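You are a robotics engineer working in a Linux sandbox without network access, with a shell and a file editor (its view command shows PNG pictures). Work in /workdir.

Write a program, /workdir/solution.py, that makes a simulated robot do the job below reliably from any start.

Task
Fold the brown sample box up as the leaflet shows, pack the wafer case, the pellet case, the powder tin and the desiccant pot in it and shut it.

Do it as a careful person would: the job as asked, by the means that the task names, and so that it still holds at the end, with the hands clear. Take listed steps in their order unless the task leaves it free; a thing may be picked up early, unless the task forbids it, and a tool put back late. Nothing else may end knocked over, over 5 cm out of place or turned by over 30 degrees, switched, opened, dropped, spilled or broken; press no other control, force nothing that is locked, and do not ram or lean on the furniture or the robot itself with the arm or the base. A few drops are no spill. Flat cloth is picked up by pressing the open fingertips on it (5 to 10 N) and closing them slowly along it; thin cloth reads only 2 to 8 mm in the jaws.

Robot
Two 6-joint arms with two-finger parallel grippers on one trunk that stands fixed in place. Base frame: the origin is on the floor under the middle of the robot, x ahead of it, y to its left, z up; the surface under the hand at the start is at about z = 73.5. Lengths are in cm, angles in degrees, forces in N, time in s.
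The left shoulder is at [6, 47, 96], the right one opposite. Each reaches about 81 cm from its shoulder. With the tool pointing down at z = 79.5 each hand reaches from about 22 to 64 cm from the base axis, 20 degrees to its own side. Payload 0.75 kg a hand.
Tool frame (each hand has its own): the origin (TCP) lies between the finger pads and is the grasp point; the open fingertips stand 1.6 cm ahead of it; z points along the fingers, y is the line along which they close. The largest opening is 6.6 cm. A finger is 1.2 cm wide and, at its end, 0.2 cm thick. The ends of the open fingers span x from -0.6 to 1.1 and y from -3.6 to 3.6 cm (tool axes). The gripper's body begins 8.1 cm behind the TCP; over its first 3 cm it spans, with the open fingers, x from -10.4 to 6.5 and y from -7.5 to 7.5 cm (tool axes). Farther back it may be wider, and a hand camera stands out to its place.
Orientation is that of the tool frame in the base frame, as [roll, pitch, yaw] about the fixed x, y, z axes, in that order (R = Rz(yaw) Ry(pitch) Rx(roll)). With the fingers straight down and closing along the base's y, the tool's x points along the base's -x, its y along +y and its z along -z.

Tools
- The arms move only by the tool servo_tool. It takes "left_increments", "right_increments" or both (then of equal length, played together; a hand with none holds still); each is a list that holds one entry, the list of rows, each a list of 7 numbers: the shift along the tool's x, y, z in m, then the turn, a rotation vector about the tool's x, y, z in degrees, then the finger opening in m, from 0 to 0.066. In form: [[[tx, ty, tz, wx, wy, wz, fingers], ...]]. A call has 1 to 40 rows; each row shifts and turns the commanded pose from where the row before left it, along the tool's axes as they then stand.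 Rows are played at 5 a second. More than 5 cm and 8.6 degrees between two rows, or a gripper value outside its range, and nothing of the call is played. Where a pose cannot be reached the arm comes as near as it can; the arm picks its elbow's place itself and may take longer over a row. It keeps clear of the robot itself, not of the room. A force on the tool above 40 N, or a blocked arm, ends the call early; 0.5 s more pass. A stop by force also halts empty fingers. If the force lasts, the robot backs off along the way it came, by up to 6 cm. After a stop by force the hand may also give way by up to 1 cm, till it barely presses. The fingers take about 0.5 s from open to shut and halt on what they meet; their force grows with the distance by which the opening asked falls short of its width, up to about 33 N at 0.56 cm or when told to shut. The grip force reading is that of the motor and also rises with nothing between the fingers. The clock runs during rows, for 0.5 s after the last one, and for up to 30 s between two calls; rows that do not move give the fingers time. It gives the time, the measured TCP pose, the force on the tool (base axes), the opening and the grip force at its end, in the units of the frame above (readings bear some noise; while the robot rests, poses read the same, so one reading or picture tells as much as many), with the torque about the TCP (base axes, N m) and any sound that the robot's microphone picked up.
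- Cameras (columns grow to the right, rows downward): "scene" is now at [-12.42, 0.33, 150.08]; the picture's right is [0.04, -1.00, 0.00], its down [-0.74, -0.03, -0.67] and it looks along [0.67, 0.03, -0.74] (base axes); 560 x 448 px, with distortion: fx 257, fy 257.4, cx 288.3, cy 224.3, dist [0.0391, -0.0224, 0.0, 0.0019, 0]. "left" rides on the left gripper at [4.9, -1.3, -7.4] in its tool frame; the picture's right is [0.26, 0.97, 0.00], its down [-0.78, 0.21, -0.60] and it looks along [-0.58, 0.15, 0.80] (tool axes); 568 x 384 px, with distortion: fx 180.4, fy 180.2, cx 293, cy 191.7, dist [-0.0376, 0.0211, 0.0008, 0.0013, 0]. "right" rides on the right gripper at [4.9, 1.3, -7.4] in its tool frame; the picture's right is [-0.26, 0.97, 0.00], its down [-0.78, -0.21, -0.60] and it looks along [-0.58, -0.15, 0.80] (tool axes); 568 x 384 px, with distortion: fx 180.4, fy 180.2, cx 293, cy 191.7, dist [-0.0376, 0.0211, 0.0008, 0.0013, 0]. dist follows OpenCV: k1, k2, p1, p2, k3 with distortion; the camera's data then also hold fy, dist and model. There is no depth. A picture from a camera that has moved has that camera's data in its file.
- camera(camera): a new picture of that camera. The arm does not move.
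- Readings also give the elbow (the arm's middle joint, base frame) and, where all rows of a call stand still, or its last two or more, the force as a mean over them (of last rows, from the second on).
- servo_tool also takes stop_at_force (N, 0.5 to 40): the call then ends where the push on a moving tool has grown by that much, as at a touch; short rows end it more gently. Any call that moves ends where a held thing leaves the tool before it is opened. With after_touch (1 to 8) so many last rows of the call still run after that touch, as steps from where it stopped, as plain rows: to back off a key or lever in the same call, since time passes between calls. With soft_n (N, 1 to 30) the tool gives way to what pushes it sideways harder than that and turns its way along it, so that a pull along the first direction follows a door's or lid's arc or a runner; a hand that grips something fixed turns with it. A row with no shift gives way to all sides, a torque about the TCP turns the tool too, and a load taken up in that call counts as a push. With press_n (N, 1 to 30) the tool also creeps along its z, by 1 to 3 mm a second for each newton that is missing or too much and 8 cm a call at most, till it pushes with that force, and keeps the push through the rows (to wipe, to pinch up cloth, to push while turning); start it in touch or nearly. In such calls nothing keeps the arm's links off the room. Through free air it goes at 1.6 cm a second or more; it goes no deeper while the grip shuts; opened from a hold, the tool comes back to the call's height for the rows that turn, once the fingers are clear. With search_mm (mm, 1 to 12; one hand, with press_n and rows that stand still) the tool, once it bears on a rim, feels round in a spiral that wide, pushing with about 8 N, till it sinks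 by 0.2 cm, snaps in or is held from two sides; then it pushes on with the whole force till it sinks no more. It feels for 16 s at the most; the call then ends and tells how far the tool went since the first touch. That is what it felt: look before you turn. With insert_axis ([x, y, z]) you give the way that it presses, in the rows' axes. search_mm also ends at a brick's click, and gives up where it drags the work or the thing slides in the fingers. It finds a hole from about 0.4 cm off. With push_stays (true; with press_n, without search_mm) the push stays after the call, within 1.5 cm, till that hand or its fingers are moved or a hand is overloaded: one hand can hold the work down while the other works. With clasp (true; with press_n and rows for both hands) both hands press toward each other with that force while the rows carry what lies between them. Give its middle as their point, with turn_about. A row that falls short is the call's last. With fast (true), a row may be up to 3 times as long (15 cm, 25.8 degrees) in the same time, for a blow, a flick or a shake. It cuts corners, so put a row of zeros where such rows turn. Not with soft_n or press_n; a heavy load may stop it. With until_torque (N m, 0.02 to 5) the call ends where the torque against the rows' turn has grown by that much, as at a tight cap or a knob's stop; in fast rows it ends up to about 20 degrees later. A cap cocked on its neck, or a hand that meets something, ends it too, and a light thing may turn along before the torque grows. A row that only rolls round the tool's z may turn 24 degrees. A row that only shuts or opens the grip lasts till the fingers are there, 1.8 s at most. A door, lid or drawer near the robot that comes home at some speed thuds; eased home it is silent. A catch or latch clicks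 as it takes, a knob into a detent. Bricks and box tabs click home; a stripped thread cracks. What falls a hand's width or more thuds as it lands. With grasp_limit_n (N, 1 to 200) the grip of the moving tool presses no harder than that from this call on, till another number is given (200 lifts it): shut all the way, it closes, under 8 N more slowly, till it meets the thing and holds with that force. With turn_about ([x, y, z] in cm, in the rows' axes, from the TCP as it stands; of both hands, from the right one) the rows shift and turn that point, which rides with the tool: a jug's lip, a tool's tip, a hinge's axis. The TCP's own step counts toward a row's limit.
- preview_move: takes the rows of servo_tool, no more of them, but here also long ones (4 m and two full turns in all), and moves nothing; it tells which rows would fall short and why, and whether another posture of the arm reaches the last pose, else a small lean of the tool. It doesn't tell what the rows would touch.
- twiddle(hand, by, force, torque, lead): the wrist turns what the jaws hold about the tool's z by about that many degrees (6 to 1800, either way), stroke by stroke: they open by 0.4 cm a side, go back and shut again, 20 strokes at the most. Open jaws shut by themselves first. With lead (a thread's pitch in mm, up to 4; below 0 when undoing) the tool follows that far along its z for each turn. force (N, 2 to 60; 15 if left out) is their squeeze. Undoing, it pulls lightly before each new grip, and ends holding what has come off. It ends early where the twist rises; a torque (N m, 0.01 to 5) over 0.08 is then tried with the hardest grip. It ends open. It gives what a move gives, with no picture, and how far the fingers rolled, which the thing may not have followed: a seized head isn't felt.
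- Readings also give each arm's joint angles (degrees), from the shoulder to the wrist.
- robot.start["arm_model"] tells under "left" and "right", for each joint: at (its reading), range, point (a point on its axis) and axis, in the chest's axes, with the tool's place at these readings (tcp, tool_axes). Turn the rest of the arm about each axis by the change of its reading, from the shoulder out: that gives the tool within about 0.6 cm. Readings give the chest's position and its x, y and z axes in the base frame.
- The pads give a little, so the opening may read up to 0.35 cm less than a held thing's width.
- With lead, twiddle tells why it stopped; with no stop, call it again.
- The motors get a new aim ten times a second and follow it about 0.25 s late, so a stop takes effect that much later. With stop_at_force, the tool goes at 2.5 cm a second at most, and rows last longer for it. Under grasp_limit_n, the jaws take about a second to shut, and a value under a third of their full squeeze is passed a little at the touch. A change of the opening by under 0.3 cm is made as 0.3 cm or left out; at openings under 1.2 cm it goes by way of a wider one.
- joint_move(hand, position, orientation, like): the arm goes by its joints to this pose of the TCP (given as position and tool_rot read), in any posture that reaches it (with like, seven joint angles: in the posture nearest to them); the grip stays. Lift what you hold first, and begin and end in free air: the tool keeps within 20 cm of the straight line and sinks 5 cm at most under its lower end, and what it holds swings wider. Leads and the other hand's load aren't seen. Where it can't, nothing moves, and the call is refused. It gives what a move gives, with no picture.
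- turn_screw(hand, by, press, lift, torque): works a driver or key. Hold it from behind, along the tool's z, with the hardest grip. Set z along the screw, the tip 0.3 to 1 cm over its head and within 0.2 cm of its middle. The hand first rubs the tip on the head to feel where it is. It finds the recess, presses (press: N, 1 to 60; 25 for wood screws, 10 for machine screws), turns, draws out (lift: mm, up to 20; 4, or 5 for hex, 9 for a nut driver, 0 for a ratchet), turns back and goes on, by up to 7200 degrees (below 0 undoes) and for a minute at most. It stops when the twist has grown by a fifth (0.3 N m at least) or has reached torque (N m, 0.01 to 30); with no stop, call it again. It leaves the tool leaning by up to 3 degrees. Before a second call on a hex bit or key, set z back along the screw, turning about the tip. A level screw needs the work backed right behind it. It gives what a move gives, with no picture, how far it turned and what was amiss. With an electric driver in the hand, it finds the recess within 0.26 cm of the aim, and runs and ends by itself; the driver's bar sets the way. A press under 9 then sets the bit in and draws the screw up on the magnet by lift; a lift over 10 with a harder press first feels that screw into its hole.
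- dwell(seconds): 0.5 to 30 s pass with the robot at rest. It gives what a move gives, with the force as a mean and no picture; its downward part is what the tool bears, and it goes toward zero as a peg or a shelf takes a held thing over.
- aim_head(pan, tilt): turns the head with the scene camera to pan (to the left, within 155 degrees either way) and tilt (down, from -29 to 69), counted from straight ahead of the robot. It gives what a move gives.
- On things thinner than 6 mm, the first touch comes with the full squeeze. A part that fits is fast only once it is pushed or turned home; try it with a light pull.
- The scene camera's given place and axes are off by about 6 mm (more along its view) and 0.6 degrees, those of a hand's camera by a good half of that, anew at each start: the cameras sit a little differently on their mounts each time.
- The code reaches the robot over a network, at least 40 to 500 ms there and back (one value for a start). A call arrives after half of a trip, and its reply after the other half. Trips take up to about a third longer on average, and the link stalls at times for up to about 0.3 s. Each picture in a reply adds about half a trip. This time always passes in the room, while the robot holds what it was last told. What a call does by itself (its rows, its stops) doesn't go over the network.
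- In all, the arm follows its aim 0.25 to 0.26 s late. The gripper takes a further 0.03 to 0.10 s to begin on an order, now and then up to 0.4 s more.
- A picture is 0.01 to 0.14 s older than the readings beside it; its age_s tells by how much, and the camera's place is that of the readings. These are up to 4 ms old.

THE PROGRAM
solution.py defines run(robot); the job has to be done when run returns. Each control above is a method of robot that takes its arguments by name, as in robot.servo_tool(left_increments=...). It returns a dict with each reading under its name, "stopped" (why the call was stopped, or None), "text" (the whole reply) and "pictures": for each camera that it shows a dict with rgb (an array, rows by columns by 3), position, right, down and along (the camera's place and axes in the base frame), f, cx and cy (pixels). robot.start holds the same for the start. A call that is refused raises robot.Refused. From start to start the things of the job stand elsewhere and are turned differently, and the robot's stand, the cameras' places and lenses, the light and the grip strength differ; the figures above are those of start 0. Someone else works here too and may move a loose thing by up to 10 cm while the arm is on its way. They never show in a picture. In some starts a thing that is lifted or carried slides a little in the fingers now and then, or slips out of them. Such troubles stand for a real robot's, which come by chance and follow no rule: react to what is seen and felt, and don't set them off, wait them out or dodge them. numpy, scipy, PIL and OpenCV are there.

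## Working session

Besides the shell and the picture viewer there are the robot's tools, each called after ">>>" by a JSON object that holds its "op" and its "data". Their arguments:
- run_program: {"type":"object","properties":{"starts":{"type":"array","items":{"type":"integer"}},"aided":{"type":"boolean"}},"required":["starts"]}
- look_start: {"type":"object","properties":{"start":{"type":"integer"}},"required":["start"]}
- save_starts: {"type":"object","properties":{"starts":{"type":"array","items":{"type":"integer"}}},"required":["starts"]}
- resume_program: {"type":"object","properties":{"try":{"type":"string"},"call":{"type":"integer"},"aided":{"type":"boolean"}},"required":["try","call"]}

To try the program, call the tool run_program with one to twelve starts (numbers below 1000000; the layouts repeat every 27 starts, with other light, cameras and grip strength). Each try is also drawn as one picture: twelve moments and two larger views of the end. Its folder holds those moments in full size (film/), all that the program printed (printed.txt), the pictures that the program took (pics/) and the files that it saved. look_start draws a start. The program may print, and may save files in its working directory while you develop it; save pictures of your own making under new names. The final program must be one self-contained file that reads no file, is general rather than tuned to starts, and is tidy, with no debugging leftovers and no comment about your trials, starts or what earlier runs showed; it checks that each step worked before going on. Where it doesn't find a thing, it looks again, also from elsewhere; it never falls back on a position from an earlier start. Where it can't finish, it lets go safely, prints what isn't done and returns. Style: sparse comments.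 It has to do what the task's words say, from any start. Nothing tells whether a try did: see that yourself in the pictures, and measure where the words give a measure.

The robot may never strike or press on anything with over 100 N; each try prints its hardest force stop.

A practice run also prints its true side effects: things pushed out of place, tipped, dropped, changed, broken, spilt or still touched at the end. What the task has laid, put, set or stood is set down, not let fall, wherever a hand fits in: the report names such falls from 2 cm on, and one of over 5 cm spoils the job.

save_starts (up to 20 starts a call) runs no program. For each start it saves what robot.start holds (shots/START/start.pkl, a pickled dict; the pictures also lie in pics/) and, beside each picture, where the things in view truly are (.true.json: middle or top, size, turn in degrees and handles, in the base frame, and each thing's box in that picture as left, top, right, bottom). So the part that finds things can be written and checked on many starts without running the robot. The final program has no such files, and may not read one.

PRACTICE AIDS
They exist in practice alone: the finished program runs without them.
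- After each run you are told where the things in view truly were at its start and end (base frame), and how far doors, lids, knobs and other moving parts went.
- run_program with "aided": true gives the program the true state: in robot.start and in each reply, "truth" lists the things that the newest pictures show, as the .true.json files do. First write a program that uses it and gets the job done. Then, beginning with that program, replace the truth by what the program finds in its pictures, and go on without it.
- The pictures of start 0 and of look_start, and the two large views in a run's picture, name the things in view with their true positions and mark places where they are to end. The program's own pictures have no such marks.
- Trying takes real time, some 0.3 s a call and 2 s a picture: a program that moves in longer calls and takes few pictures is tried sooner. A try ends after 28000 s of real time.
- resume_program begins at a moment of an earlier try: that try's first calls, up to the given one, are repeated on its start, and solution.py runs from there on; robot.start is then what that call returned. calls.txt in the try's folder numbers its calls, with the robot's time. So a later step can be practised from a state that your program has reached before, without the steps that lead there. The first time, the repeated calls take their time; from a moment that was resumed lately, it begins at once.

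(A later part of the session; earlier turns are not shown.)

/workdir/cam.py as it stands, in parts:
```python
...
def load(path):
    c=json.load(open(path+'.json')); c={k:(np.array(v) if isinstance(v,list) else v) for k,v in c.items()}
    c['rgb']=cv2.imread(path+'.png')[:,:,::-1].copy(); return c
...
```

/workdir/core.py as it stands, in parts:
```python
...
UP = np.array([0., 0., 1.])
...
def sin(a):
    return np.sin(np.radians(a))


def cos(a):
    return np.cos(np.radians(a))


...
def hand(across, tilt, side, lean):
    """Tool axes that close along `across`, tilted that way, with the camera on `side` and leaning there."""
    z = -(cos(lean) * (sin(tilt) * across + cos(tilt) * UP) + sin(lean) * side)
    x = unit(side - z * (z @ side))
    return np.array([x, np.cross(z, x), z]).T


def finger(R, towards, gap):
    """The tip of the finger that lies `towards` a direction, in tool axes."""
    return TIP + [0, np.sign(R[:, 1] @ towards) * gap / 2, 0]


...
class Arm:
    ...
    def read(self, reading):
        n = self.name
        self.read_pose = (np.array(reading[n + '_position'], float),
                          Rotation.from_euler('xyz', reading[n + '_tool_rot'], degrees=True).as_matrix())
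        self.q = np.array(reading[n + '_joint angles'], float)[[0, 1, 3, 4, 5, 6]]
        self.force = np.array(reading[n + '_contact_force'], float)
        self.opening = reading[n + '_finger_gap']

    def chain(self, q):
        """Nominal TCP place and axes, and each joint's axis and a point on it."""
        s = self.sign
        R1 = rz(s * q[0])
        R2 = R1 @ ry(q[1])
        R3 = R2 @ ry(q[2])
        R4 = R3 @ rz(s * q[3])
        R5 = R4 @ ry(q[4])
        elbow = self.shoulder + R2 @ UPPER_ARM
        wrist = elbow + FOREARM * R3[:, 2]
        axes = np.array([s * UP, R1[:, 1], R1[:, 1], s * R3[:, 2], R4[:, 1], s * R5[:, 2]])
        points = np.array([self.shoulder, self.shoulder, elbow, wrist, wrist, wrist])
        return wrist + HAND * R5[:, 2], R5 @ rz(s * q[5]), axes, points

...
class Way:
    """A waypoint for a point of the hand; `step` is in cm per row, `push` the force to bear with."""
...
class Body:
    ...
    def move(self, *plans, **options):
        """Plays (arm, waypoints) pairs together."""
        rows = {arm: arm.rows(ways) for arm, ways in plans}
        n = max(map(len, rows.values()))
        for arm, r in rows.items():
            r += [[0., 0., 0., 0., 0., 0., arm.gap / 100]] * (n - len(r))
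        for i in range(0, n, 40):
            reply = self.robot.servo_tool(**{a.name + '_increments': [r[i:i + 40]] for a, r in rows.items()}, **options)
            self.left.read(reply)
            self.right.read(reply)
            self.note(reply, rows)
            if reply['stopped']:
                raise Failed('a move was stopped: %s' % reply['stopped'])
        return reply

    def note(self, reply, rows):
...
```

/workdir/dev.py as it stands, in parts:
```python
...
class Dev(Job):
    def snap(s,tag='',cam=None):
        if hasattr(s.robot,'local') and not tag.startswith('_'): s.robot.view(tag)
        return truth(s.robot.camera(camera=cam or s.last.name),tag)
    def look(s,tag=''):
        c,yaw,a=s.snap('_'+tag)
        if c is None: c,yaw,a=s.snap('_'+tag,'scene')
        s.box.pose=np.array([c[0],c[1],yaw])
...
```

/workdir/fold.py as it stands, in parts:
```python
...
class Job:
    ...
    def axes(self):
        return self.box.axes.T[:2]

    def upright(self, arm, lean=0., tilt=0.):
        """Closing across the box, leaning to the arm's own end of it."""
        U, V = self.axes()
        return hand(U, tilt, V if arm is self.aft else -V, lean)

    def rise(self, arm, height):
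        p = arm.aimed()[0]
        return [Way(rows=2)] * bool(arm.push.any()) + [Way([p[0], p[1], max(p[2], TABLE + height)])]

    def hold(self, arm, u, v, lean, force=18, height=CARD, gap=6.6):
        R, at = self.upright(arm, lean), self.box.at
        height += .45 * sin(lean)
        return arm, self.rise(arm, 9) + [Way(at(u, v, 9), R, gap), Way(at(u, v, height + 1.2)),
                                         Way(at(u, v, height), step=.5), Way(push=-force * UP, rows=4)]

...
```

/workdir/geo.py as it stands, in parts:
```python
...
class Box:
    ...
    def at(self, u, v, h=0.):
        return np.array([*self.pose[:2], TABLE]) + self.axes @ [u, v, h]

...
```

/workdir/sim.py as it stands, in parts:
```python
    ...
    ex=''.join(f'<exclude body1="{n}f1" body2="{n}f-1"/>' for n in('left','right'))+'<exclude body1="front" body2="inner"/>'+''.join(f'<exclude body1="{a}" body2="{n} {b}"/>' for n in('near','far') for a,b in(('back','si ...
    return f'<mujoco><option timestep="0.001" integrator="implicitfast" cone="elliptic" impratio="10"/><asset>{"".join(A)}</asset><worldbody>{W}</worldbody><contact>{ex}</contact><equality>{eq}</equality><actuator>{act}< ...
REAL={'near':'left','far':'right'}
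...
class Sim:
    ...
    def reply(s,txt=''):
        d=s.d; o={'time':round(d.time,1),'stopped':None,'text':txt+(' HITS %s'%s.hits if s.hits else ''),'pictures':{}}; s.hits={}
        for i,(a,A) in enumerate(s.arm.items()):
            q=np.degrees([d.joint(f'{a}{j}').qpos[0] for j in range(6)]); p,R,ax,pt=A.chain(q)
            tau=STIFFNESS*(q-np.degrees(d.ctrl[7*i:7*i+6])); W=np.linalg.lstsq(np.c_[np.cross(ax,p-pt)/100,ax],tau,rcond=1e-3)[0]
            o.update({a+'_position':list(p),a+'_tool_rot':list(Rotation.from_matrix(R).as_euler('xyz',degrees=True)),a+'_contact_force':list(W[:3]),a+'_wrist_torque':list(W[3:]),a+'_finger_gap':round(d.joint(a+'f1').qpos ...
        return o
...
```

```bash
cd /workdir && cat fold.py && cat dev.py && cat mk.py
```

```text
# ---------------------------------------------------------------- the job

PLACE = (41.5, -5.5, -3.)
CREASE = 3.8e-4     # N m per degree and cm


def rest(angle):
    """The angle that a crease springs back to."""
    return .555 * angle - 4.2


class Job:
    def __init__(self, robot):
        self.robot, self.body = robot, Body(robot)
        self.move = self.body.move

    def assign(self, box):
        self.box = box
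        self.fore, self.aft = (self.body.right, self.body.left)[::box.lid]

    def axes(self):
        return self.box.axes.T[:2]

    def upright(self, arm, lean=0., tilt=0.):
        """Closing across the box, leaning to the arm's own end of it."""
        U, V = self.axes()
        return hand(U, tilt, V if arm is self.aft else -V, lean)

    def rise(self, arm, height):
        p = arm.aimed()[0]
        return [Way(rows=2)] * bool(arm.push.any()) + [Way([p[0], p[1], max(p[2], TABLE + height)])]

    def hold(self, arm, u, v, lean, force=18, height=CARD, gap=6.6):
        R, at = self.upright(arm, lean), self.box.at
        height += .45 * sin(lean)
        return arm, self.rise(arm, 9) + [Way(at(u, v, 9), R, gap), Way(at(u, v, height + 1.2)),
                                         Way(at(u, v, height), step=.5), Way(push=-force * UP, rows=4)]

    def pinch_up(self, arm, hinge, out, side, length, lean=0., tilt=28.):
        """Starts a flat flap: one finger stands beside its crease, the other lifts it by its edge."""
        gap = min(6.6, length + 1.75)
        R = hand(out, 4, side, lean)
        outer, inner = finger(R, out, gap), finger(R, -out, gap)
        edge = hinge + length * out
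        self.move((arm, self.rise(arm, 8) + [
            Way(edge + .9 * out + 8 * UP, R, gap, point=outer), Way(edge + .9 * out + 1.2 * UP, point=outer),
            Way(edge + .9 * out, push=-2 * UP, step=.5, point=outer),
            Way(edge, push=-2 * UP - 3 * out, step=.4, point=outer),
            Way(edge - gap * out + .2 * UP, push=-20 * UP - 3 * out, rows=4, point=inner)]))
        self.snap('_pressed')
        self.move((arm, [Way(gap=length - .8, push=-20 * UP - 3 * out, rows=1, point=inner),
                         Way(push=-20 * UP, rows=3, point=inner)]), grasp_limit_n=8)
        inner = finger(R, -out, arm.opening)
        R = hand(out, -tilt, side, lean)
        self.move((arm, [Way(R=R, push=-20 * UP, rows=6, point=inner)]))
        self.snap('pinched')
        outer = finger(R, out, gap)
        self.move((arm, [Way(rows=2, point=inner), Way(arm.aimed(inner)[0] + .7 * UP, point=inner),
                         Way(edge + .6 * out + 3.8 * UP, gap=gap, rows=2, point=outer)]))

    def sweep(self, arm, hinge, out, side, length, width, top, tilt=30., lean=0., late=(10., 25.)):
        """Goes under a started flap and bends it over to `top` degrees."""
        R = hand(out, tilt, side, lean)
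        outer = finger(R, out, 6.6)
        edge, low, r = hinge + length * out, .45 * sin(lean) * UP, length - 1.2

        def arc(a, r, R=None, step=.8):
            normal = cos(a) * UP - sin(a) * out
            force = CREASE * width * (.445 * a + 12.6) / (r if a > 70 else length) * 100
            return Way(hinge + .12 * UP + r * (cos(a) * out + sin(a) * UP) - .12 * normal + low * abs(cos(a)), R,
                       push=force * normal, step=step, point=outer)
        self.move((arm, [Way(edge + 1.2 * out + 2.5 * UP, R, 6.6, point=outer), Way(edge + 1.2 * out + UP, point=outer),
                         Way(edge + 1.2 * out + low, push=-UP, step=.5, point=outer),
                         Way(edge - .7 * out + low, push=-UP - 1.5 * out, step=.5, point=outer),
                         arc(15, length - .9, step=.5), arc(35, length - 1.1, step=.6),
                         arc(60, r, hand(out, late[0], side, late[1]), .6)] +
                   [arc(a, r) for a in np.linspace(60, top, 7)[1:]] + [arc(top, r)]), grasp_limit_n=200)
        self.snap('swept')
        back = [arc(a, r, step=1.5) for a in np.linspace(top, rest(top) - 25, 5)[1:]]
        for way, k in zip(back, (.6, .3, 0, 0)):
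            way.push = way.push * k
        self.move((arm, back + [Way(back[-1].p + 6 * UP, point=outer)]))

    def fold_side(self, s):
        name = 'far side' if s > 0 else 'near side'
        self.move(self.hold(self.aft, -2 * s, 4.5, 35))
        U, V = self.axes()
        v = -5.5 if s > 0 else -3.5
        self.pinch_up(self.fore, self.box.at(8.1 * s, v), s * U, -V, 4.85, lean=3 if s > 0 else 0)
        self.cheat(name, 12)
        self.look('started')
        U, V = self.axes()
        self.sweep(self.fore, self.box.at(8.1 * s, v + 1), s * U, -V, 4.85, 14.5, 134,
                   *((22, 28) if s > 0 else (30, 10)))
        self.box.angle[name] = 70
        self.look(name)

    def fold_ear(self, arm, s):
        end = 1 if arm is self.aft else -1
        near = 'far ' if s > 0 else 'near '
        name = near + ('back ear' if end > 0 else 'front ear')

        def spot(a):
            return self.box.on(name, [s * 11.1, end * 11.4, -.5], **{name: a})
        R = self.upright(arm, 25)
        ways = self.rise(arm, 8) + [Way(spot(-30) + 5 * UP, R, 0), Way(spot(-30), step=1.5)]
        ways += [Way(spot(a), step=1.2) for a in np.linspace(-10, 170, 10)]
        self.move((arm, ways))
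        self.snap(name)
        self.move((arm, [Way(spot(a), step=2) for a in np.linspace(150, 65, 5)] + [Way(spot(65) + 5 * UP)]))
        self.box.angle[name] = 85

    def fold_ears(self):
        self.move(self.hold(self.aft, 0, 4.5, 35))
        for s in (1, -1):
            self.fold_ear(self.fore, s)
        self.move((self.aft, self.rise(self.aft, 9) + [Way(self.box.at(0, 14, 10))]))
        self.look('front ears')
        self.move(self.hold(self.fore, 0, -1.5, 20))
        for s in (1, -1):
            self.fold_ear(self.aft, s)
        self.move((self.fore, self.rise(self.fore, 10) + [Way(self.box.at(0, -16, 10))]))
        self.look('back ears')

    def roll_front(self):
        arm = self.fore
        self.move(self.hold(self.aft, -1, 1.5, 20))
        U, V = self.axes()
        self.pinch_up(arm, self.box.at(1, -13.2), -V, -U, 4.6)
        self.cheat('inner', 8); self.cheat('top', 4)
        self.look('started')
        U, V = self.axes()
        at = self.box.at

        def push(front, top, inner, tilt, gap, r=3.6, force=0.):
            R = hand(-V, tilt, -U, 0)
            a = front + top + inner
            return Way(self.box.on('inner', [1, -13.2 - r, -.3], front=front, top=top, inner=inner), R, gap,
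                       force * (cos(a) * UP + sin(a) * V), step=.8, point=finger(R, V, gap))
        self.move((arm, [Way(at(1, -19.3, 3), hand(-V, 38, -U, 0), 0), Way(at(1, -19.3, 1)),
                         Way(at(1, -19.3, .1), push=-UP, step=.5), Way(at(1, -17.5, .1), push=-UP + V, step=.5),
                         push(8, 3, 5, 38, 0, 4, 1), push(20, 5, 6, 38, 0, 3.8, 1.5), push(38, 9, 9, 38, 0, force=2),
                         push(55, 18, 15, 38, 0, force=2.5), push(70, 32, 28, 38, 0, force=3.5)]), grasp_limit_n=200)
        self.snap('up')
        self.move((arm, [push(75, 40, 36, 30, 6.2, force=4)]))
        self.snap('open')
        self.move((arm, [push(85, 50, 46, 18, 5.2, force=4)]))
        self.snap('a')
        self.move((arm, [push(90, 60, 58, 8, 4, force=5)]))
        self.snap('b')
        self.move((arm, [push(90, 75, 70, 0, 2.8, force=4)]))
        self.snap('c')
        self.move((arm, [Way(at(1, -7.33, 1.3), gap=0, rows=4), Way(rows=3)]))
        self.snap('d')
        self.move((arm, [Way(gap=3, rows=2), Way(at(1, -7.33, 10))]))
        self.look('front')

# ---- dev helpers
import pickle
np.set_printoptions(precision=2, suppress=True, linewidth=200)
STD = ('time','left_','right_','chest','head pan','left joints','right joints')
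def say(*a):
    with open('log.txt','a') as f: print(*a,file=f)
def _note(self, o, rows):
    ex=' | '.join(l for l in o['text'].split('\n') if not l.startswith(STD))[:200]
    for a in rows:
        p,R=a.aimed(); R2=a.place(a.q)[1]
        say('%.1f'%o['time'],a.name[0],('# '+ex) if ex else '','aim',p-[0,0,TABLE],'err',a.tip()-p,'rot',rotvec(R2@R.T).round(1),'push',a.push.round(0),'F',a.force.round(0),'gap',a.opening,o[a.name+'_grasp_force'])
    with open('log.pkl','ab') as f: pickle.dump(([dict(name=a.name,aim=a.aim,pull=a.pull,slack=a.slack,sent=a.sent,push=a.push,q=a.q,error=a.error,moved=a in rows) for a in (self.left,self.right)],{k:v for k,v in o.items() if k not in('pictures',)}),f)
Body.note=_note
def short(n): return n[17:].replace('left ','L').replace('right ','R').replace(' ','').replace('front','f').replace('back','b').replace('wall','W').replace('lidw','w').replace('lidf','f')
def truth(o,tag=''):
    t=o.get('truth') or []
    b=[x for x in t if x['name']=='brown sample box']
    ang={short(x['name']):x['now'] for x in t if 'now' in x}
    say('   TRUTH',tag,*['%s %s %s'%(x['centre'],x['yaw'],x['tilt']) for x in b],*['%s=%.0f'%kv for kv in sorted(ang.items()) if abs(kv[1])>1.5])
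    if not b: return None,None,ang
    return np.array(b[0]['centre']),b[0]['yaw'],ang
CAL={(5,'left'):[0.09,0.3,0.08,-0.93,-1.25,3.26,0.09,0.27,0.04,-0.21,-0.17,-0.07,-0.49,-0.17,-0.02,0.2,-0.3,0],
(5,'right'):[1.04,0.82,-0.81,-3.27,1.94,0.34,-0.19,0.43,0.06,-0.11,-0.06,-0.05,0.38,0.02,-0.19,-0.07,-0.05,0.03],
(10,'left'):[0.14,0.17,-0.07,0.34,-2.54,-1.28,0.18,-0.19,-0.05,-0.26,0.06,0.03,-0.55,0.19,0.03,0.02,-0.03,0],
(10,'right'):[0.38,0.14,0.35,-1.41,-1.68,-0.59,0.18,0.2,-0.15,0.18,0,-0.02,-0.59,0.1,-0.19,-0.24,-0.42,0.01],
(23,'left'):[0.96,-0.03,-0.16,-1.15,-2.01,-0.39,-0.07,0.12,0.22,-0.01,0.19,-0.01,-0.46,0.38,-0.14,0.12,0.14,-0.03],
(23,'right'):[-0.67,0.27,-0.68,0.81,5.48,-1.01,0.12,0.15,0.09,-0.4,-0.24,-0.03,1.19,-0.13,-0.11,0.33,0.73,-0.02]}
def which(robot):
    c=[x for x in robot.start['truth'] if x['name']=='brown sample box'][0]['centre']
    return {(46.3, 3.4): 5, (48.3, -6.6): 10, (45.5, -1.0): 23}[tuple(c[:2])]
class Counter:
    def __init__(s,r,n): s.r,s.n,s.start=r,n,r.start
    def __getattr__(s,k):
        v=getattr(s.r,k)
        if k not in('servo_tool','camera','dwell','aim_head','joint_move'): return v
        def g(*a,**kw): s.n+=1; return v(*a,**kw)
        return g
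class Dev(Job):
    def snap(s,tag='',cam=None):
        if hasattr(s.robot,'local') and not tag.startswith('_'): s.robot.view(tag)
        return truth(s.robot.camera(camera=cam or s.last.name),tag)
    def look(s,tag=''):
        c,yaw,a=s.snap('_'+tag)
        if c is None: c,yaw,a=s.snap('_'+tag,'scene')
        s.box.pose=np.array([c[0],c[1],yaw])
    def cheat(s,k,v):
        if hasattr(s.robot,'local'): s.robot.cheat(k,v)
    def drag(s):
        for i in range(3):
            d=np.array(PLACE)-s.box.pose
            if np.abs(d[:2]).max()<.6 and abs(d[2])<1.6: break
            s.move(s.hold(s.fore,0,-4,25,8),s.hold(s.aft,0,16,25,8))
            goal=Box(*PLACE,s.box.lid); U,V=goal.axes.T[:2]; P=[]
            for a,v,side in((s.fore,-4,-V),(s.aft,16,V)):
                p=goal.at(0,v,.44); f=unit(p-s.box.at(0,v,.44))*4
                P.append((a,[Way(push=f-8*UP),Way(p,hand(U,0,side,25),push=f-8*UP,rows=14),Way(push=f-8*UP,rows=2),Way(rows=2),Way(p+8*UP)]))
            s.move(*P); s.look('dragged')
def run(robot):
    import base64,os
    st=pickle.loads(base64.b64decode(RESUME)) if RESUME else None
    robot=Counter(robot,st['n'] if st else 0); J=Dev(robot); B=J.body; J.last=B.right
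    mv=J.move
    def move(*p,**k): J.last=p[0][0]; return mv(*p,**k)
    J.move=move
    if st:
        for a in(B.left,B.right): a.__dict__.update(st[a.name])
        J.assign(Box(*st['pose'],1)); J.box.angle=st['angle']
    else:
        if not hasattr(robot,'local'):
            for a in (B.left,B.right): a.error=np.array(CAL[which(robot),a.name],float)
        c,yaw,_=truth(robot.start); J.assign(Box(c[0],c[1],yaw,1))
    try:
        for name in STAGES:
            say('# STAGE',name,'call',robot.n)
            with open('stages.pkl','ab') as f: pickle.dump(dict(stage=name,n=robot.n,pose=J.box.pose,angle=J.box.angle,left=B.left.__dict__,right=B.right.__dict__),f)
            if name!='end': eval('J.'+name)
    except Failed as e: say('FAILED',e); print('FAILED',e)
"""mk.py 'stage;stage' [RUN STAGE]"""
import sys,pickle,base64,glob,py_compile
res=None
if len(sys.argv)>2:
    run=glob.glob('runs/'+sys.argv[2]+'*')[0]
    with open(run+'/stages.pkl','rb') as f:
        while True:
            st=pickle.load(f)
            if st['stage']==sys.argv[3]: break
    res=base64.b64encode(pickle.dumps(st)); print('resume',run,'call',st['n'])
src=''.join(open(f).read() for f in('core.py','geo.py','fold.py','dev.py'))+'\nRESUME=%r\nSTAGES=%r\n'%(res,sys.argv[1].split(';')+['end'])
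open('solution.py','w').write(src); py_compile.compile('solution.py',doraise=True)
```

View /workdir/start0/pics/000_scene.png

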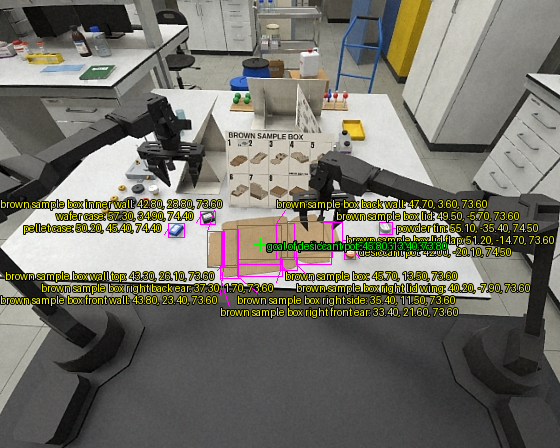

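```bash
cd /workdir && cat ba.py && cat cam.py && cat exp5.py && ls runs v && python3 -c "
import json
T=json.load(open('shots/10/pics/000_scene.true.json'))
for t in T['things']: print(t)
"
```

```text
import numpy as np, cv2, pickle, json, sys
from scipy.spatial.transform import Rotation as Rot
from scipy.ndimage import map_coordinates
from cam import *
from kin import *
from fit0 import moved
np.set_printoptions(precision=2,suppress=True,linewidth=220)
HALF=[(0,-17.7),(3.0,-17.7),(3.1,-18.0),(6.2,-18.0),(6.3,-17.7),(7.77,-17.7),(7.95,-12.42),(8.27,-12.42),(8.27,-7.24),(8.55,-7.24),(8.55,-13.15),(12.0,-13.15),(12.85,-11.3),(12.85,-7.24),(13,-7.24),(13,7.16),(12.85,7.16),(12.85,10.65),(12.0,12.56),(8.55,12.56),(8.55,7.16),(8.27,7.16),(8.27,12.35),(7.88,12.35),(7.88,12.86),(8.75,13.16),(9.86,14.0),(10.9,15.2),(11.9,17.24),(11.9,24.38),(7.88,25.9),(7.88,26.69),(7.3,26.69),(6.2,30.71),(0,30.71)]
SLOT=[(2.8,-7.24),(2.8,-6.62),(6.5,-6.62),(6.5,-7.24),(2.8,-7.24)]
SEG=[(np.array(a,float),np.array(b,float)) for poly in (HALF,SLOT) for a,b in zip(poly[:-1],poly[1:]) if np.hypot(a[0]-b[0],a[1]-b[1])>.8]
P=[];N=[];SI=[];FR=[]
for i,(a,b) in enumerate(SEG):
    L=np.linalg.norm(b-a);t=(b-a)/L
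    for s in np.linspace(.3,L-.3,max(1,int(L/.4))):
        for m in (1,-1): P.append((a+t*s)*[m,1]);N.append([t[1]*m,-t[0]]);SI.append(i);FR.append(s/L)
P,N,SI,FR=map(np.array,(P,N,SI,FR))
def chain(side,q):
    s=SG[side]; p=np.array([6,-47*s,96.]); A=[];O=[]
    A.append(np.array([0,0,s]));O.append(p); R=rz(s*q[0])
    A.append(R[:,1]);O.append(p); R=R@ry(q[1]); e=p+R@[5.955,0,30]
    A.append(R[:,1]);O.append(e); R=R@ry(q[3]); w=e+R@[0,0,30]
    A.append(R[:,2]*s);O.append(w); R=R@rz(s*q[4])
    A.append(R[:,1]);O.append(w); R=R@ry(q[5])
    A.append(R[:,2]*s);O.append(w); R=R@rz(s*q[6])
    return np.array(A,float),np.array(O),e,w,R
def sk(v): return np.array([[0,-v[2],v[1]],[v[2],0,-v[0]],[-v[1],v[0],0]])
D=pickle.load(open('calib.pkl','rb'))
keys=sorted({(d[0],d[2]) for d in D}); S=sorted({d[0] for d in D})
NA=18; iB=len(keys)*NA; iF=iB+3*len(S); iG=iF+12; iT=iG+2*len(SEG); iP=iT+1; NP=iP+6*len(D)
pri=np.zeros(NP); V=[]
for j,(s,f,n,o,x,p,R) in enumerate(D):
    c=load(f); q=np.array(o[n+'_joint angles']); A,O,e,w,Rt=chain(n,q); k=keys.index((s,n))*NA
    J=np.r_[np.cross(A,c['position']-O).T*np.pi/180,A.T]; sh=O[0]
    ms=[(0.8,(sh+e)/2,1),(0.75,(e+w)/2,2),(0.9,w+Rt@[-1.5,0,8],5)]
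    tau=np.array([sum(np.cross(Q-O[i],[0,0,-9.81*m])@A[i]/100 for m,Q,kk in ms if i<=kk) for i in range(6)])
    M=np.zeros((6,NP)); M[:,k:k+6]=J; M[:3,k+6:k+9]=Rt; M[3:,k+9:k+12]=Rt
    M[:3,k+12:k+15]=np.eye(3); M[3:,k+15:k+18]=np.eye(3); M[:3,k+15:k+18]=-sk(c['position']-sh)*np.pi/180
    pri[k:k+NA]=1/np.r_[[3]*6,[.25]*3,[.3]*3,[float(sys.argv[1])]*6]
    M[:,iF:iF+6]=J*tau; M[:,iF+6:iF+12]=J*np.tanh(tau/.02); M[:,iP+6*j:iP+6*j+6]=J; pri[iP+6*j:iP+6*j+6]=1/float(sys.argv[2])
    T=json.load(open(f'shots/{s}/pics/000_scene.true.json'))['things'][0]
    f32=cv2.GaussianBlur(c['rgb'].astype(np.float32),(0,0),.7)
    V.append(dict(c=c,M=M,T=T,b=iB+3*S.index(s),B=f32[...,0]-f32[...,2],Y=f32.mean(2),x0=x,s=s,n=n,p=p,Rt=Rt,tip=np.array(o[n+'_position'])+Rt[:,2]*1.6,tau=tau))
pri[iB:iF]=np.tile([1/.04,1/.04,1/.3],len(S)); pri[iF:iF+6]=1;pri[iF+6:iG]=2; pri[iG:iT]=1/.15; pri[iT]=1/.05
X=np.zeros(NP)
for it,rad in enumerate((10,8,6,4,3,2.5,2,2)):
    H=np.diag(pri**2); g=-pri**2*X; tot=[]
    for v in V:
        x=v['M']@X; xr=np.r_[x[:3],np.radians(x[3:])]
        if it==0: xr=v['x0']
        c=moved(v['c'],xr); b=X[v['b']:v['b']+3]; Q=rz(v['T']['yaw']+b[2]); o=np.r_[v['T']['centre'][:2]+b[:2],73.5]
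        off=X[iG+2*SI]*(1-FR)+X[iG+2*SI+1]*FR
        W=np.c_[P+N*off[:,None],np.full(len(P),.25+X[iT])]@Q.T+o; NW=np.c_[N,0*FR]@Q.T; TW=np.cross([0,0,1],NW)
        p=proj(c,W); t=proj(c,W+TW*.05)-p; n=np.c_[t[:,1],-t[:,0]]; n/=np.linalg.norm(n,axis=1)[:,None]; dn=((proj(c,W+NW*.05)-p)*n).sum(1)/.05; n*=np.sign(dn)[:,None]; dn=abs(dn)
        d=W-c['position']; ok=(d@c['along']/np.linalg.norm(d,axis=1)>.45)&(p[:,0]>4)&(p[:,0]<563)&(p[:,1]>4)&(p[:,1]<379)&(dn>2)
        s=np.arange(-rad-4,rad+4.1,.25); G=p[:,None]+n[:,None]*s[None,:,None]; G[~ok]=0
        B=map_coordinates(v['B'],[G[...,1],G[...,0]],order=1,mode='nearest'); Y=map_coordinates(v['Y'],[G[...,1],G[...,0]],order=1,mode='nearest')
        e=(B[:,12:-20]-B[:,20:-12]); e=e*(B[:,4:-28]>30); k=e.argmax(1); ok&=(e.max(1)>14)&(k>0)&(k<e.shape[1]-1)
        far=map_coordinates(v['Y'],(p+n*(rad+7)).T[::-1].clip(0,999),order=1,mode='nearest'); ok&=far>65
        r=s[16:-16][k]
        Jt=np.stack([((proj(c,W-np.eye(3)[i]*.01)-p)*n).sum(1)/.01 for i in range(3)],1)
        Jr=np.cross(d,Jt)*np.pi/180
        A=np.c_[Jt,Jr]@v['M']; A[:,v['b']:v['b']+2]=-Jt[:,:2]; A[:,v['b']+2]=-np.cross(W-o,Jt)[:,2]*np.pi/180
        I=np.arange(len(P)); A[I,iG+2*SI]=dn*(1-FR); A[I,iG+2*SI+1]=dn*FR; A[:,iT]=-Jt[:,2]
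        if it==0: r=r+np.c_[Jt,Jr]@(np.r_[xr[:3],np.degrees(xr[3:])]-x); w=ok*.02
        else: w=ok/(1+(r/max(.6,rad/4))**2)/1.5**2
        if it==0 and v['s']==5 and v['n']=='right' and v['p'][0]==50: w=w*0
        A=A[ok];r=r[ok];w=w[ok]; H+=A.T@(A*w[:,None]); g+=A.T@(r*w); tot.append((len(r),np.median(abs(r)))); v['xr']=xr
    X+=np.linalg.solve(H,g); print(it,np.mean(tot,0),np.max(tot,0))
for i,k in enumerate(keys): print(k,X[i*NA:(i+1)*NA])
print('box',X[iB:iF],'flex',X[iF:iG],'t',.25+X[iT])
E=X[iP:].reshape(-1,6); print('perpic',E.std(0))
if len(sys.argv)>3:
  for i,(a,b) in enumerate(SEG):
    t=(b-a)/np.linalg.norm(b-a); n=np.array([t[1],-t[0]]); print(a+n*X[iG+2*i],b+n*X[iG+2*i+1])
  for v,e,t in list(zip(V,E,tot))[:24]: print(v['n'][0],v['p'],e,v['tau'],np.array(t))
pickle.dump([d[:4]+(v['xr'],)+d[5:] for d,v in zip(D,V)],open('calib2.pkl','wb')); pickle.dump((keys,X[:iG]),open('ba.pkl','wb'))
import numpy as np, cv2, json
def load(path):
    c=json.load(open(path+'.json')); c={k:(np.array(v) if isinstance(v,list) else v) for k,v in c.items()}
    c['rgb']=cv2.imread(path+'.png')[:,:,::-1].copy(); return c
def K(c): return np.array([[c['f'],0,c['cx']],[0,c['fy'],c['cy']],[0,0,1.]])
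def Rc(c):
    R=np.array([c['right'],c['down'],c['along']],float); u,_,v=np.linalg.svd(R); return u@v
def rays(c,px):
    n=cv2.undistortPoints(np.array(px,float).reshape(-1,1,2),K(c),np.array(c['dist'],float)).reshape(-1,2)
    return np.c_[n,np.ones(len(n))]@Rc(c)
def plane(c,px,z):
    d=rays(c,px); return c['position']+d*((z-c['position'][2])/d[:,2])[:,None]
def proj(c,P):
    X=(np.array(P,float).reshape(-1,3)-c['position'])@Rc(c).T
    x=X[:,0]/X[:,2];y=X[:,1]/X[:,2];r=x*x+y*y;k1,k2,p1,p2,k3=c['dist']
    f=1+k1*r+k2*r*r+k3*r**3
    return np.c_[c['f']*(x*f+2*p1*x*y+p2*(r+2*x*x))+c['cx'],c['fy']*(y*f+p1*(r+2*y*y)+2*p2*x*y)+c['cy']]
def warp(c,o,ex,ey,w,h):
    u,v=np.meshgrid(np.arange(w),np.arange(h))
    P=np.array(o)+u[...,None]*np.array(ex)+v[...,None]*np.array(ey)
    m=proj(c,P.reshape(-1,3)).reshape(h,w,2).astype(np.float32)
    return cv2.remap(c['rgb'],m[...,0],m[...,1],cv2.INTER_CUBIC)
def run(robot):
    L, R = Arm(robot, 'left'), Arm(robot, 'right')
    b=[t for t in robot.start['truth'] if t['name']=='brown sample box'][0]['centre']
    L.go([32,45,100],DOWN); R.go([32,-45,100],DOWN); show(robot)
    for A,s in ((L,1),(R,-1)):
        P=[([40,22,84],20,0,0),([45,12,80],0,0,-30),([38,6,86],25,-10,-20),([36,4,79],-15,-20,-40),([42,2,79],-10,-30,-90),([36,0,82],10,-30,-120),
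           ([48,14,84],0,20,-100),([50,8,80],-25,-25,-60),([36,10,80],-25,10,30),([34,16,88],10,10,20),([44,18,78],0,0,-70),([40,22,84],20,0,0)]
        for p,a,c,y in P:
            Q=ry(a)@rx(s*c)@rz(s*y)@DOWN
            A.go([p[0],s*p[1],p[2]+1],Q)
            robot.camera(camera=A.name)
        A.go([32,45*s,100],DOWN)
runs:
003_start0
004_start0
005_start23
006_start23
007_start23
008_start23
009_start23
010_start23
011_start10
011_start23
011_start5
012_start23
013_start10
013_start23
013_start5
014_start10
014_start23
014_start5
015_start10
015_start5
016_start10
016_start5
017_start10
017_start5
018_start10
018_start5
019_start10
020_start10
020_start5

v:
a.jpg
a.png
b.jpg
b.png
c.png
mos.png
{'name': 'brown sample box', 'centre': [48.3, -6.6, 73.6], 'size': [16.3, 15.3, 0.3], 'yaw': 1.0, 'tilt': 0, 'foot_top_z': [73.5, 73.8], 'box': [268, 191, 311, 227]}
{'name': 'wafer case', 'centre': [42.9, 32.0, 74.4], 'size': [4.6, 4.6, 1.8], 'yaw': -160.0, 'tilt': 0, 'foot_top_z': [73.5, 75.3], 'box': [177, 216, 193, 232]}
{'name': 'brown sample box inside', 'top': [48.3, -6.5, 73.8], 'size': [13.6, 11.6], 'yaw': 1.0}
{'name': 'pellet case', 'centre': [57.0, 41.1, 74.4], 'size': [4.8, 3.6, 1.8], 'yaw': -23.0, 'tilt': 0, 'foot_top_z': [73.5, 75.3], 'box': [159, 191, 175, 204]}
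{'name': 'powder tin', 'centre': [52.6, -29.8, 74.5], 'size': [4.4, 4.4, 2.0], 'yaw': -125.0, 'tilt': 0, 'foot_top_z': [73.5, 75.5], 'box': [339, 189, 350, 201]}
{'name': 'desiccant pot', 'centre': [44.6, -43.2, 74.5], 'size': [3.6, 3.6, 2.0], 'yaw': -157.0, 'tilt': 0, 'foot_top_z': [73.5, 75.5], 'box': [379, 202, 389, 213]}
{'name': 'brown sample box left side', 'centre': [37.7, -6.9, 73.6], 'moves': 'turns', 'axis': [-0.02, 1.0, 0.0], 'pivot': [40.2, -6.8, 73.6], 'now': -0.0, 'shut_open': [90.0, 0.0], 'box': [272, 223, 313, 237]}
{'name': 'brown sample box left front ear', 'centre': [38.0, -17.1, 73.6], 'handles': [[39.0, -19.4, 73.6]], 'moves': 'turns', 'axis': [-1.0, -0.02, 0.0], 'pivot': [37.9, -14.2, 73.6], 'now': -0.0, 'shut_open': [90.0, 0.0], 'box': [311, 223, 328, 233]}
{'name': 'brown sample box left lid wing', 'centre': [38.3, 13.1, 73.6], 'handles': [[36.9, 14.1, 73.6]], 'moves': 'turns', 'axis': [-0.02, 1.0, 0.0], 'pivot': [40.1, 12.8, 73.6], 'now': 0.0, 'shut_open': [90.0, 0.0], 'box': [220, 227, 256, 239]}
{'name': 'brown sample box left back ear', 'centre': [37.5, 3.1, 73.6], 'handles': [[38.4, 5.2, 73.6]], 'moves': 'turns', 'axis': [1.0, 0.02, 0.0], 'pivot': [37.5, 0.4, 73.6], 'now': 0.0, 'shut_open': [90.0, 0.0], 'box': [257, 227, 273, 238]}
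{'name': 'brown sample box front wall', 'centre': [48.5, -16.7, 73.6], 'moves': 'turns', 'axis': [-1.0, -0.02, 0.0], 'pivot': [48.5, -14.3, 73.6], 'now': -0.0, 'shut_open': [90.0, 0.0], 'box': [305, 190, 324, 223]}
{'name': 'brown sample box lid', 'centre': [47.8, 13.0, 73.6], 'moves': 'turns', 'axis': [1.0, 0.02, 0.0], 'pivot': [48.0, 5.8, 73.6], 'now': 0.0, 'shut_open': [90.0, 0.0], 'box': [218, 195, 258, 230]}
{'name': 'brown sample box wall top', 'centre': [48.6, -19.5, 73.6], 'moves': 'turns', 'axis': [-1.0, -0.02, 0.0], 'pivot': [48.6, -19.1, 73.6], 'now': -0.0, 'shut_open': [90.0, 0.0], 'box': [316, 190, 326, 222]}
{'name': 'brown sample box back wall', 'centre': [48.1, 3.4, 73.6], 'moves': 'turns', 'axis': [1.0, 0.02, 0.0], 'pivot': [48.1, 1.0, 73.6], 'now': -0.0, 'shut_open': [90.0, 0.0], 'box': [256, 194, 271, 228]}
{'name': 'brown sample box inner wall', 'centre': [48.7, -22.2, 73.6], 'handles': [[48.7, -23.7, 73.6]], 'moves': 'turns', 'axis': [-1.0, -0.02, 0.0], 'pivot': [48.6, -19.8, 73.6], 'now': 0.0, 'shut_open': [90.0, 0.0], 'box': [318, 190, 337, 221]}
{'name': 'brown sample box lid flap', 'centre': [47.6, 22.1, 73.6], 'handles': [[47.6, 23.3, 73.6]], 'moves': 'turns', 'axis': [1.0, 0.02, 0.0], 'pivot': [47.7, 20.1, 73.6], 'now': 0.0, 'shut_open': [90.0, 0.0], 'box': [208, 200, 220, 230]}
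```

```bash
cd /workdir && python3 - <<'E'
s=open('fold.py').read()
s=s.replace("self.move(self.hold(self.aft, -2 * s, 4.5, 35))\n        U, V = self.axes()\n        v = -5.5","U, V = self.axes()\n        self.move((self.aft, self.rise(self.aft, 9) + [Way(self.box.at(0, 14, 10), self.upright(self.aft, 35))]))\n        v = -5.5")
s=s.replace("""        self.look('started')
        U, V = self.axes()
        self.sweep(""","""        self.look('started')
        U, V = self.axes()
        self.move((self.fore, [Way(self.box.at(12 * s, v - 1, 8), hand(s * U, 25, -V, 10))]))
        self.move(self.hold(self.aft, -2 * s, 5, 35))
        self.sweep(""")
s=s.replace("R = self.upright(arm, 25)\n","R = self.upright(arm, 30, -15 if s > 0 else 0)\n")
s=s.replace("""    def sweep(self""","""    def curl(self, arm, hinge, out, side, length, start, inset, grip, end, tilt=40., press=22.):
        \"\"\"Bends a flap on from `start` degrees: one finger stands inside its crease, the other closes on its edge.\"\"\"
        R = hand(out, 4 if start < 5 else 0, side, 0)
        stand = hinge - inset * out + .2 * UP
        if start < 5:
            outer, edge = finger(R, out, 6.6), hinge + length * out
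            ways = [Way(edge + .9 * out + 7 * UP, R, 6.6, point=outer), Way(edge + .9 * out + 1.2 * UP, point=outer),
                    Way(edge + .9 * out, push=-2 * UP, step=.5, point=outer),
                    Way(edge, push=-2 * UP - 3 * out, step=.4, point=outer)]
            extra = -3 * out
        else:
            inner, extra = finger(R, -out, 6.6), 0
            ways = [Way(stand + 5.5 * UP, R, 6.6, point=inner), Way(stand + UP, point=inner), Way(stand, step=.5, point=inner)]
        self.move((arm, self.rise(arm, 5) + ways + [Way(stand, push=-press * UP + extra, rows=4, point=finger(R, -out, 6.6))]))
        gap = inset + length * cos(start)
        self.move((arm, [Way(stand, gap=gap - 1.2, push=-press * UP + extra, point=finger(R, -out, gap)),
                         Way(push=-press * UP, rows=3)]), grasp_limit_n=grip)
        self.snap('_gripped')
        high = length * sin(start) + .3
        ways = []
        for a in np.linspace(0, tilt, 7)[1:]:
            ahead = np.sqrt(max(length ** 2 - (high + inset * sin(a)) ** 2, 0))
            gap = ahead + inset * cos(a)
            R = hand(out, -a, side, 0)
            ways.append(Way(stand, R, max(gap - 1.2, end), -press * UP, point=finger(R, -out, gap)))
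        self.move((arm, ways + [Way(push=-press * UP, rows=2)]))
        self.snap('turned')
        if end < 3:
            self.move((arm, [Way(stand, R, end, -press * UP, rows=5, point=finger(R, -out, end)), Way(push=-press * UP, rows=3)]))
            self.snap('closed')
        R = hand(out, -20, side, 0)
        self.move((arm, [Way(stand, None, 6.6, -6 * UP, rows=5, point=finger(R, -out, 6.6)), Way(rows=2),
                         Way(stand + 4.5 * UP, R, point=finger(R, -out, 6.6))]))
        self.look('curled')

    def fold_wing(self, s):
        for start, inset, grip, end in (0, 2.6, 8, 3.5), (28, 2.7, 12, 2.6), (55, 3.8, 20, .6):
            U, V = self.axes()
            if s:
                self.curl(self.aft, self.box.at(7.75 * s, 22), s * U, V, 3.95, start, inset, grip, end)
            else:
                self.curl(self.aft, self.box.at(0, 26.7), V, -U, 3.98, start, inset, grip, end)

    def away(self, arm):
        self.move((arm, self.rise(arm, 10) + [Way(self.box.at(-4, 30 if arm is self.aft else -20, 12), self.upright(arm))]))

    def sweep(self""")
open('fold.py','w').write(s)
s=open('sim.py').read()
s=s.replace('cone="elliptic" impratio="10"','cone="elliptic" impratio="10" noslip_iterations="{os.environ.get("NS",3)}"')
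open('sim.py','w').write(s)
s=open('core.py').read()
s=s.replace("""            if reply['stopped']:
""","""            if reply['stopped']:
                for arm in rows:
                    arm.halted()
""").replace("""    def chain(self, q):""","""    def halted(self):
        self.sent, self.aim, self.pull = self.read_pose, self.q.copy(), self.q.copy()
        self.slack, self.push = np.zeros(6), np.zeros(3)

    def chain(self, q):""")
open('core.py','w').write(s)
E
python3 mk.py 'away(J.fore);fold_wing(1);fold_wing(-1);fold_wing(0)' && time python3 sim.py 10 41.5,-5.5,-3
```

```text
   TRUTH  [41.5, -5.5, 73.6] -3.0 0
# STAGE away(J.fore) call 0
# STAGE fold_wing(1) call 1
   TRUTH _gripped [41.5, -5.5, 73.6] -3.0 0
   TRUTH turned [41.4, -5.2, 73.6] -2.3 0 Rwing=57
   TRUTH _curled [41.2, -5.2, 73.6] -1.8 0 Rwing=27
   TRUTH _gripped [41.3, -5.2, 73.6] -1.9 0 Rwing=28
   TRUTH turned [40.5, -5.2, 73.6] 1.2 0 Rwing=67
   TRUTH closed [40.5, -5.2, 73.6] 1.3 0 Rwing=66
   TRUTH _curled [40.3, -5.2, 73.6] 1.7 0 Rwing=35
   TRUTH _gripped [40.3, -5.2, 73.6] 1.9 0 Rside=3
   TRUTH turned [40.1, -5.0, 73.6] 2.1 0 Rside=3 Rwing=27
   TRUTH closed [40.0, -5.0, 73.6] 2.3 0 Rside=3 Rwing=27
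   TRUTH _curled [40.0, -5.0, 73.6] 2.4 0 Rside=3 Rwing=27
# STAGE fold_wing(-1) call 26
   TRUTH _gripped [40.1, -5.1, 73.6] 1.9 0 Rside=3 Rwing=28
   TRUTH turned [40.0, -5.1, 73.6] 2.4 0 Lwing=72 Rside=3 Rwing=28
   TRUTH _curled [40.9, -5.5, 73.6] -0.6 0 Lwing=36 Rside=3 Rwing=28
   TRUTH _gripped [40.8, -5.5, 73.6] -0.2 0 Lwing=36 Rside=2 Rwing=28
   TRUTH turned [40.9, -5.7, 73.6] -0.3 0 Lwing=110 Rside=2 Rwing=28
   TRUTH closed [41.0, -5.9, 73.6] -0.5 0 Lwing=109 Rside=2 Rwing=28
   TRUTH _curled [41.2, -6.0, 73.6] -1.2 0 Lwing=57 Rside=2 Rwing=28
   TRUTH _gripped [41.1, -5.9, 73.6] -1.0 0 Lwing=69 Rside=2 Rwing=28
   TRUTH turned [41.1, -5.9, 73.6] -0.7 0 Lwing=142 Rside=2 Rwing=28
   TRUTH closed [41.2, -6.1, 73.6] -0.8 0 Lwing=163 Rside=2 Rwing=28
   TRUTH _curled [41.4, -6.2, 73.6] -1.3 0 Lwing=86 Rside=2 Rwing=28
# STAGE fold_wing(0) call 51
   TRUTH _gripped [41.4, -6.2, 73.6] -1.3 0 Lwing=86 Rside=2 Rwing=28
   TRUTH turned [41.4, -6.3, 73.6] -1.6 0 Lwing=86 Rside=2 Rwing=28 flap=21
   TRUTH _curled [41.4, -6.8, 73.6] -1.7 0 Lwing=86 Rside=2 Rwing=28 flap=21
   TRUTH _gripped [41.4, -6.7, 73.6] -1.8 0 Lwing=86 Rside=2 Rwing=28 flap=21
   TRUTH turned [41.5, -6.7, 73.6] -2.2 0 Lwing=86 Rside=2 Rwing=28 flap=94
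   TRUTH closed [41.5, -6.9, 73.6] -2.5 0 Lwing=86 Rside=2 Rwing=28 flap=93
   TRUTH _curled [41.5, -7.3, 73.6] -2.4 0 Lwing=86 Rside=2 Rwing=28 flap=48
   TRUTH _gripped [41.4, -7.3, 73.6] -2.5 0 Lwing=86 Rside=2 Rwing=28 flap=65
   TRUTH turned [41.5, -7.4, 73.6] -2.6 0 Lwing=86 Rside=2 Rwing=28 flap=127
   TRUTH closed [41.6, -7.6, 73.6] -3.0 0 Lwing=86 Rwing=28 flap=152
   TRUTH _curled [41.6, -8.3, 73.6] -2.9 0 Lwing=86 Rwing=28 flap=81
# STAGE end call 76
END 111.7000000001693
real	0m32.608s
user	0m43.981s
sys	0m0.224s
```

```bash
cd /workdir && sed -i "s/^        self.cheat.*//" fold.py && python3 mk.py 'fold_side(1);fold_side(-1);fold_ears();roll_front()' && time python3 sim.py 10 41.5,-5.5,-3
```

```text
   TRUTH  [41.5, -5.5, 73.6] -3.0 0
# STAGE fold_side(1) call 0
   TRUTH _pressed [41.5, -5.5, 73.6] -3.0 0
   TRUTH pinched [41.6, -5.7, 73.6] -3.1 0 Rside=35
   TRUTH _started [41.4, -5.6, 73.6] -3.6 0 Rside=15
FAILED the right hand cannot reach [ 53.  -12.8  81.5] None
FAILED the right hand cannot reach [ 53.  -12.8  81.5] None
END 14.499999999997403
real	0m4.589s
user	0m5.454s
sys	0m0.110s
```

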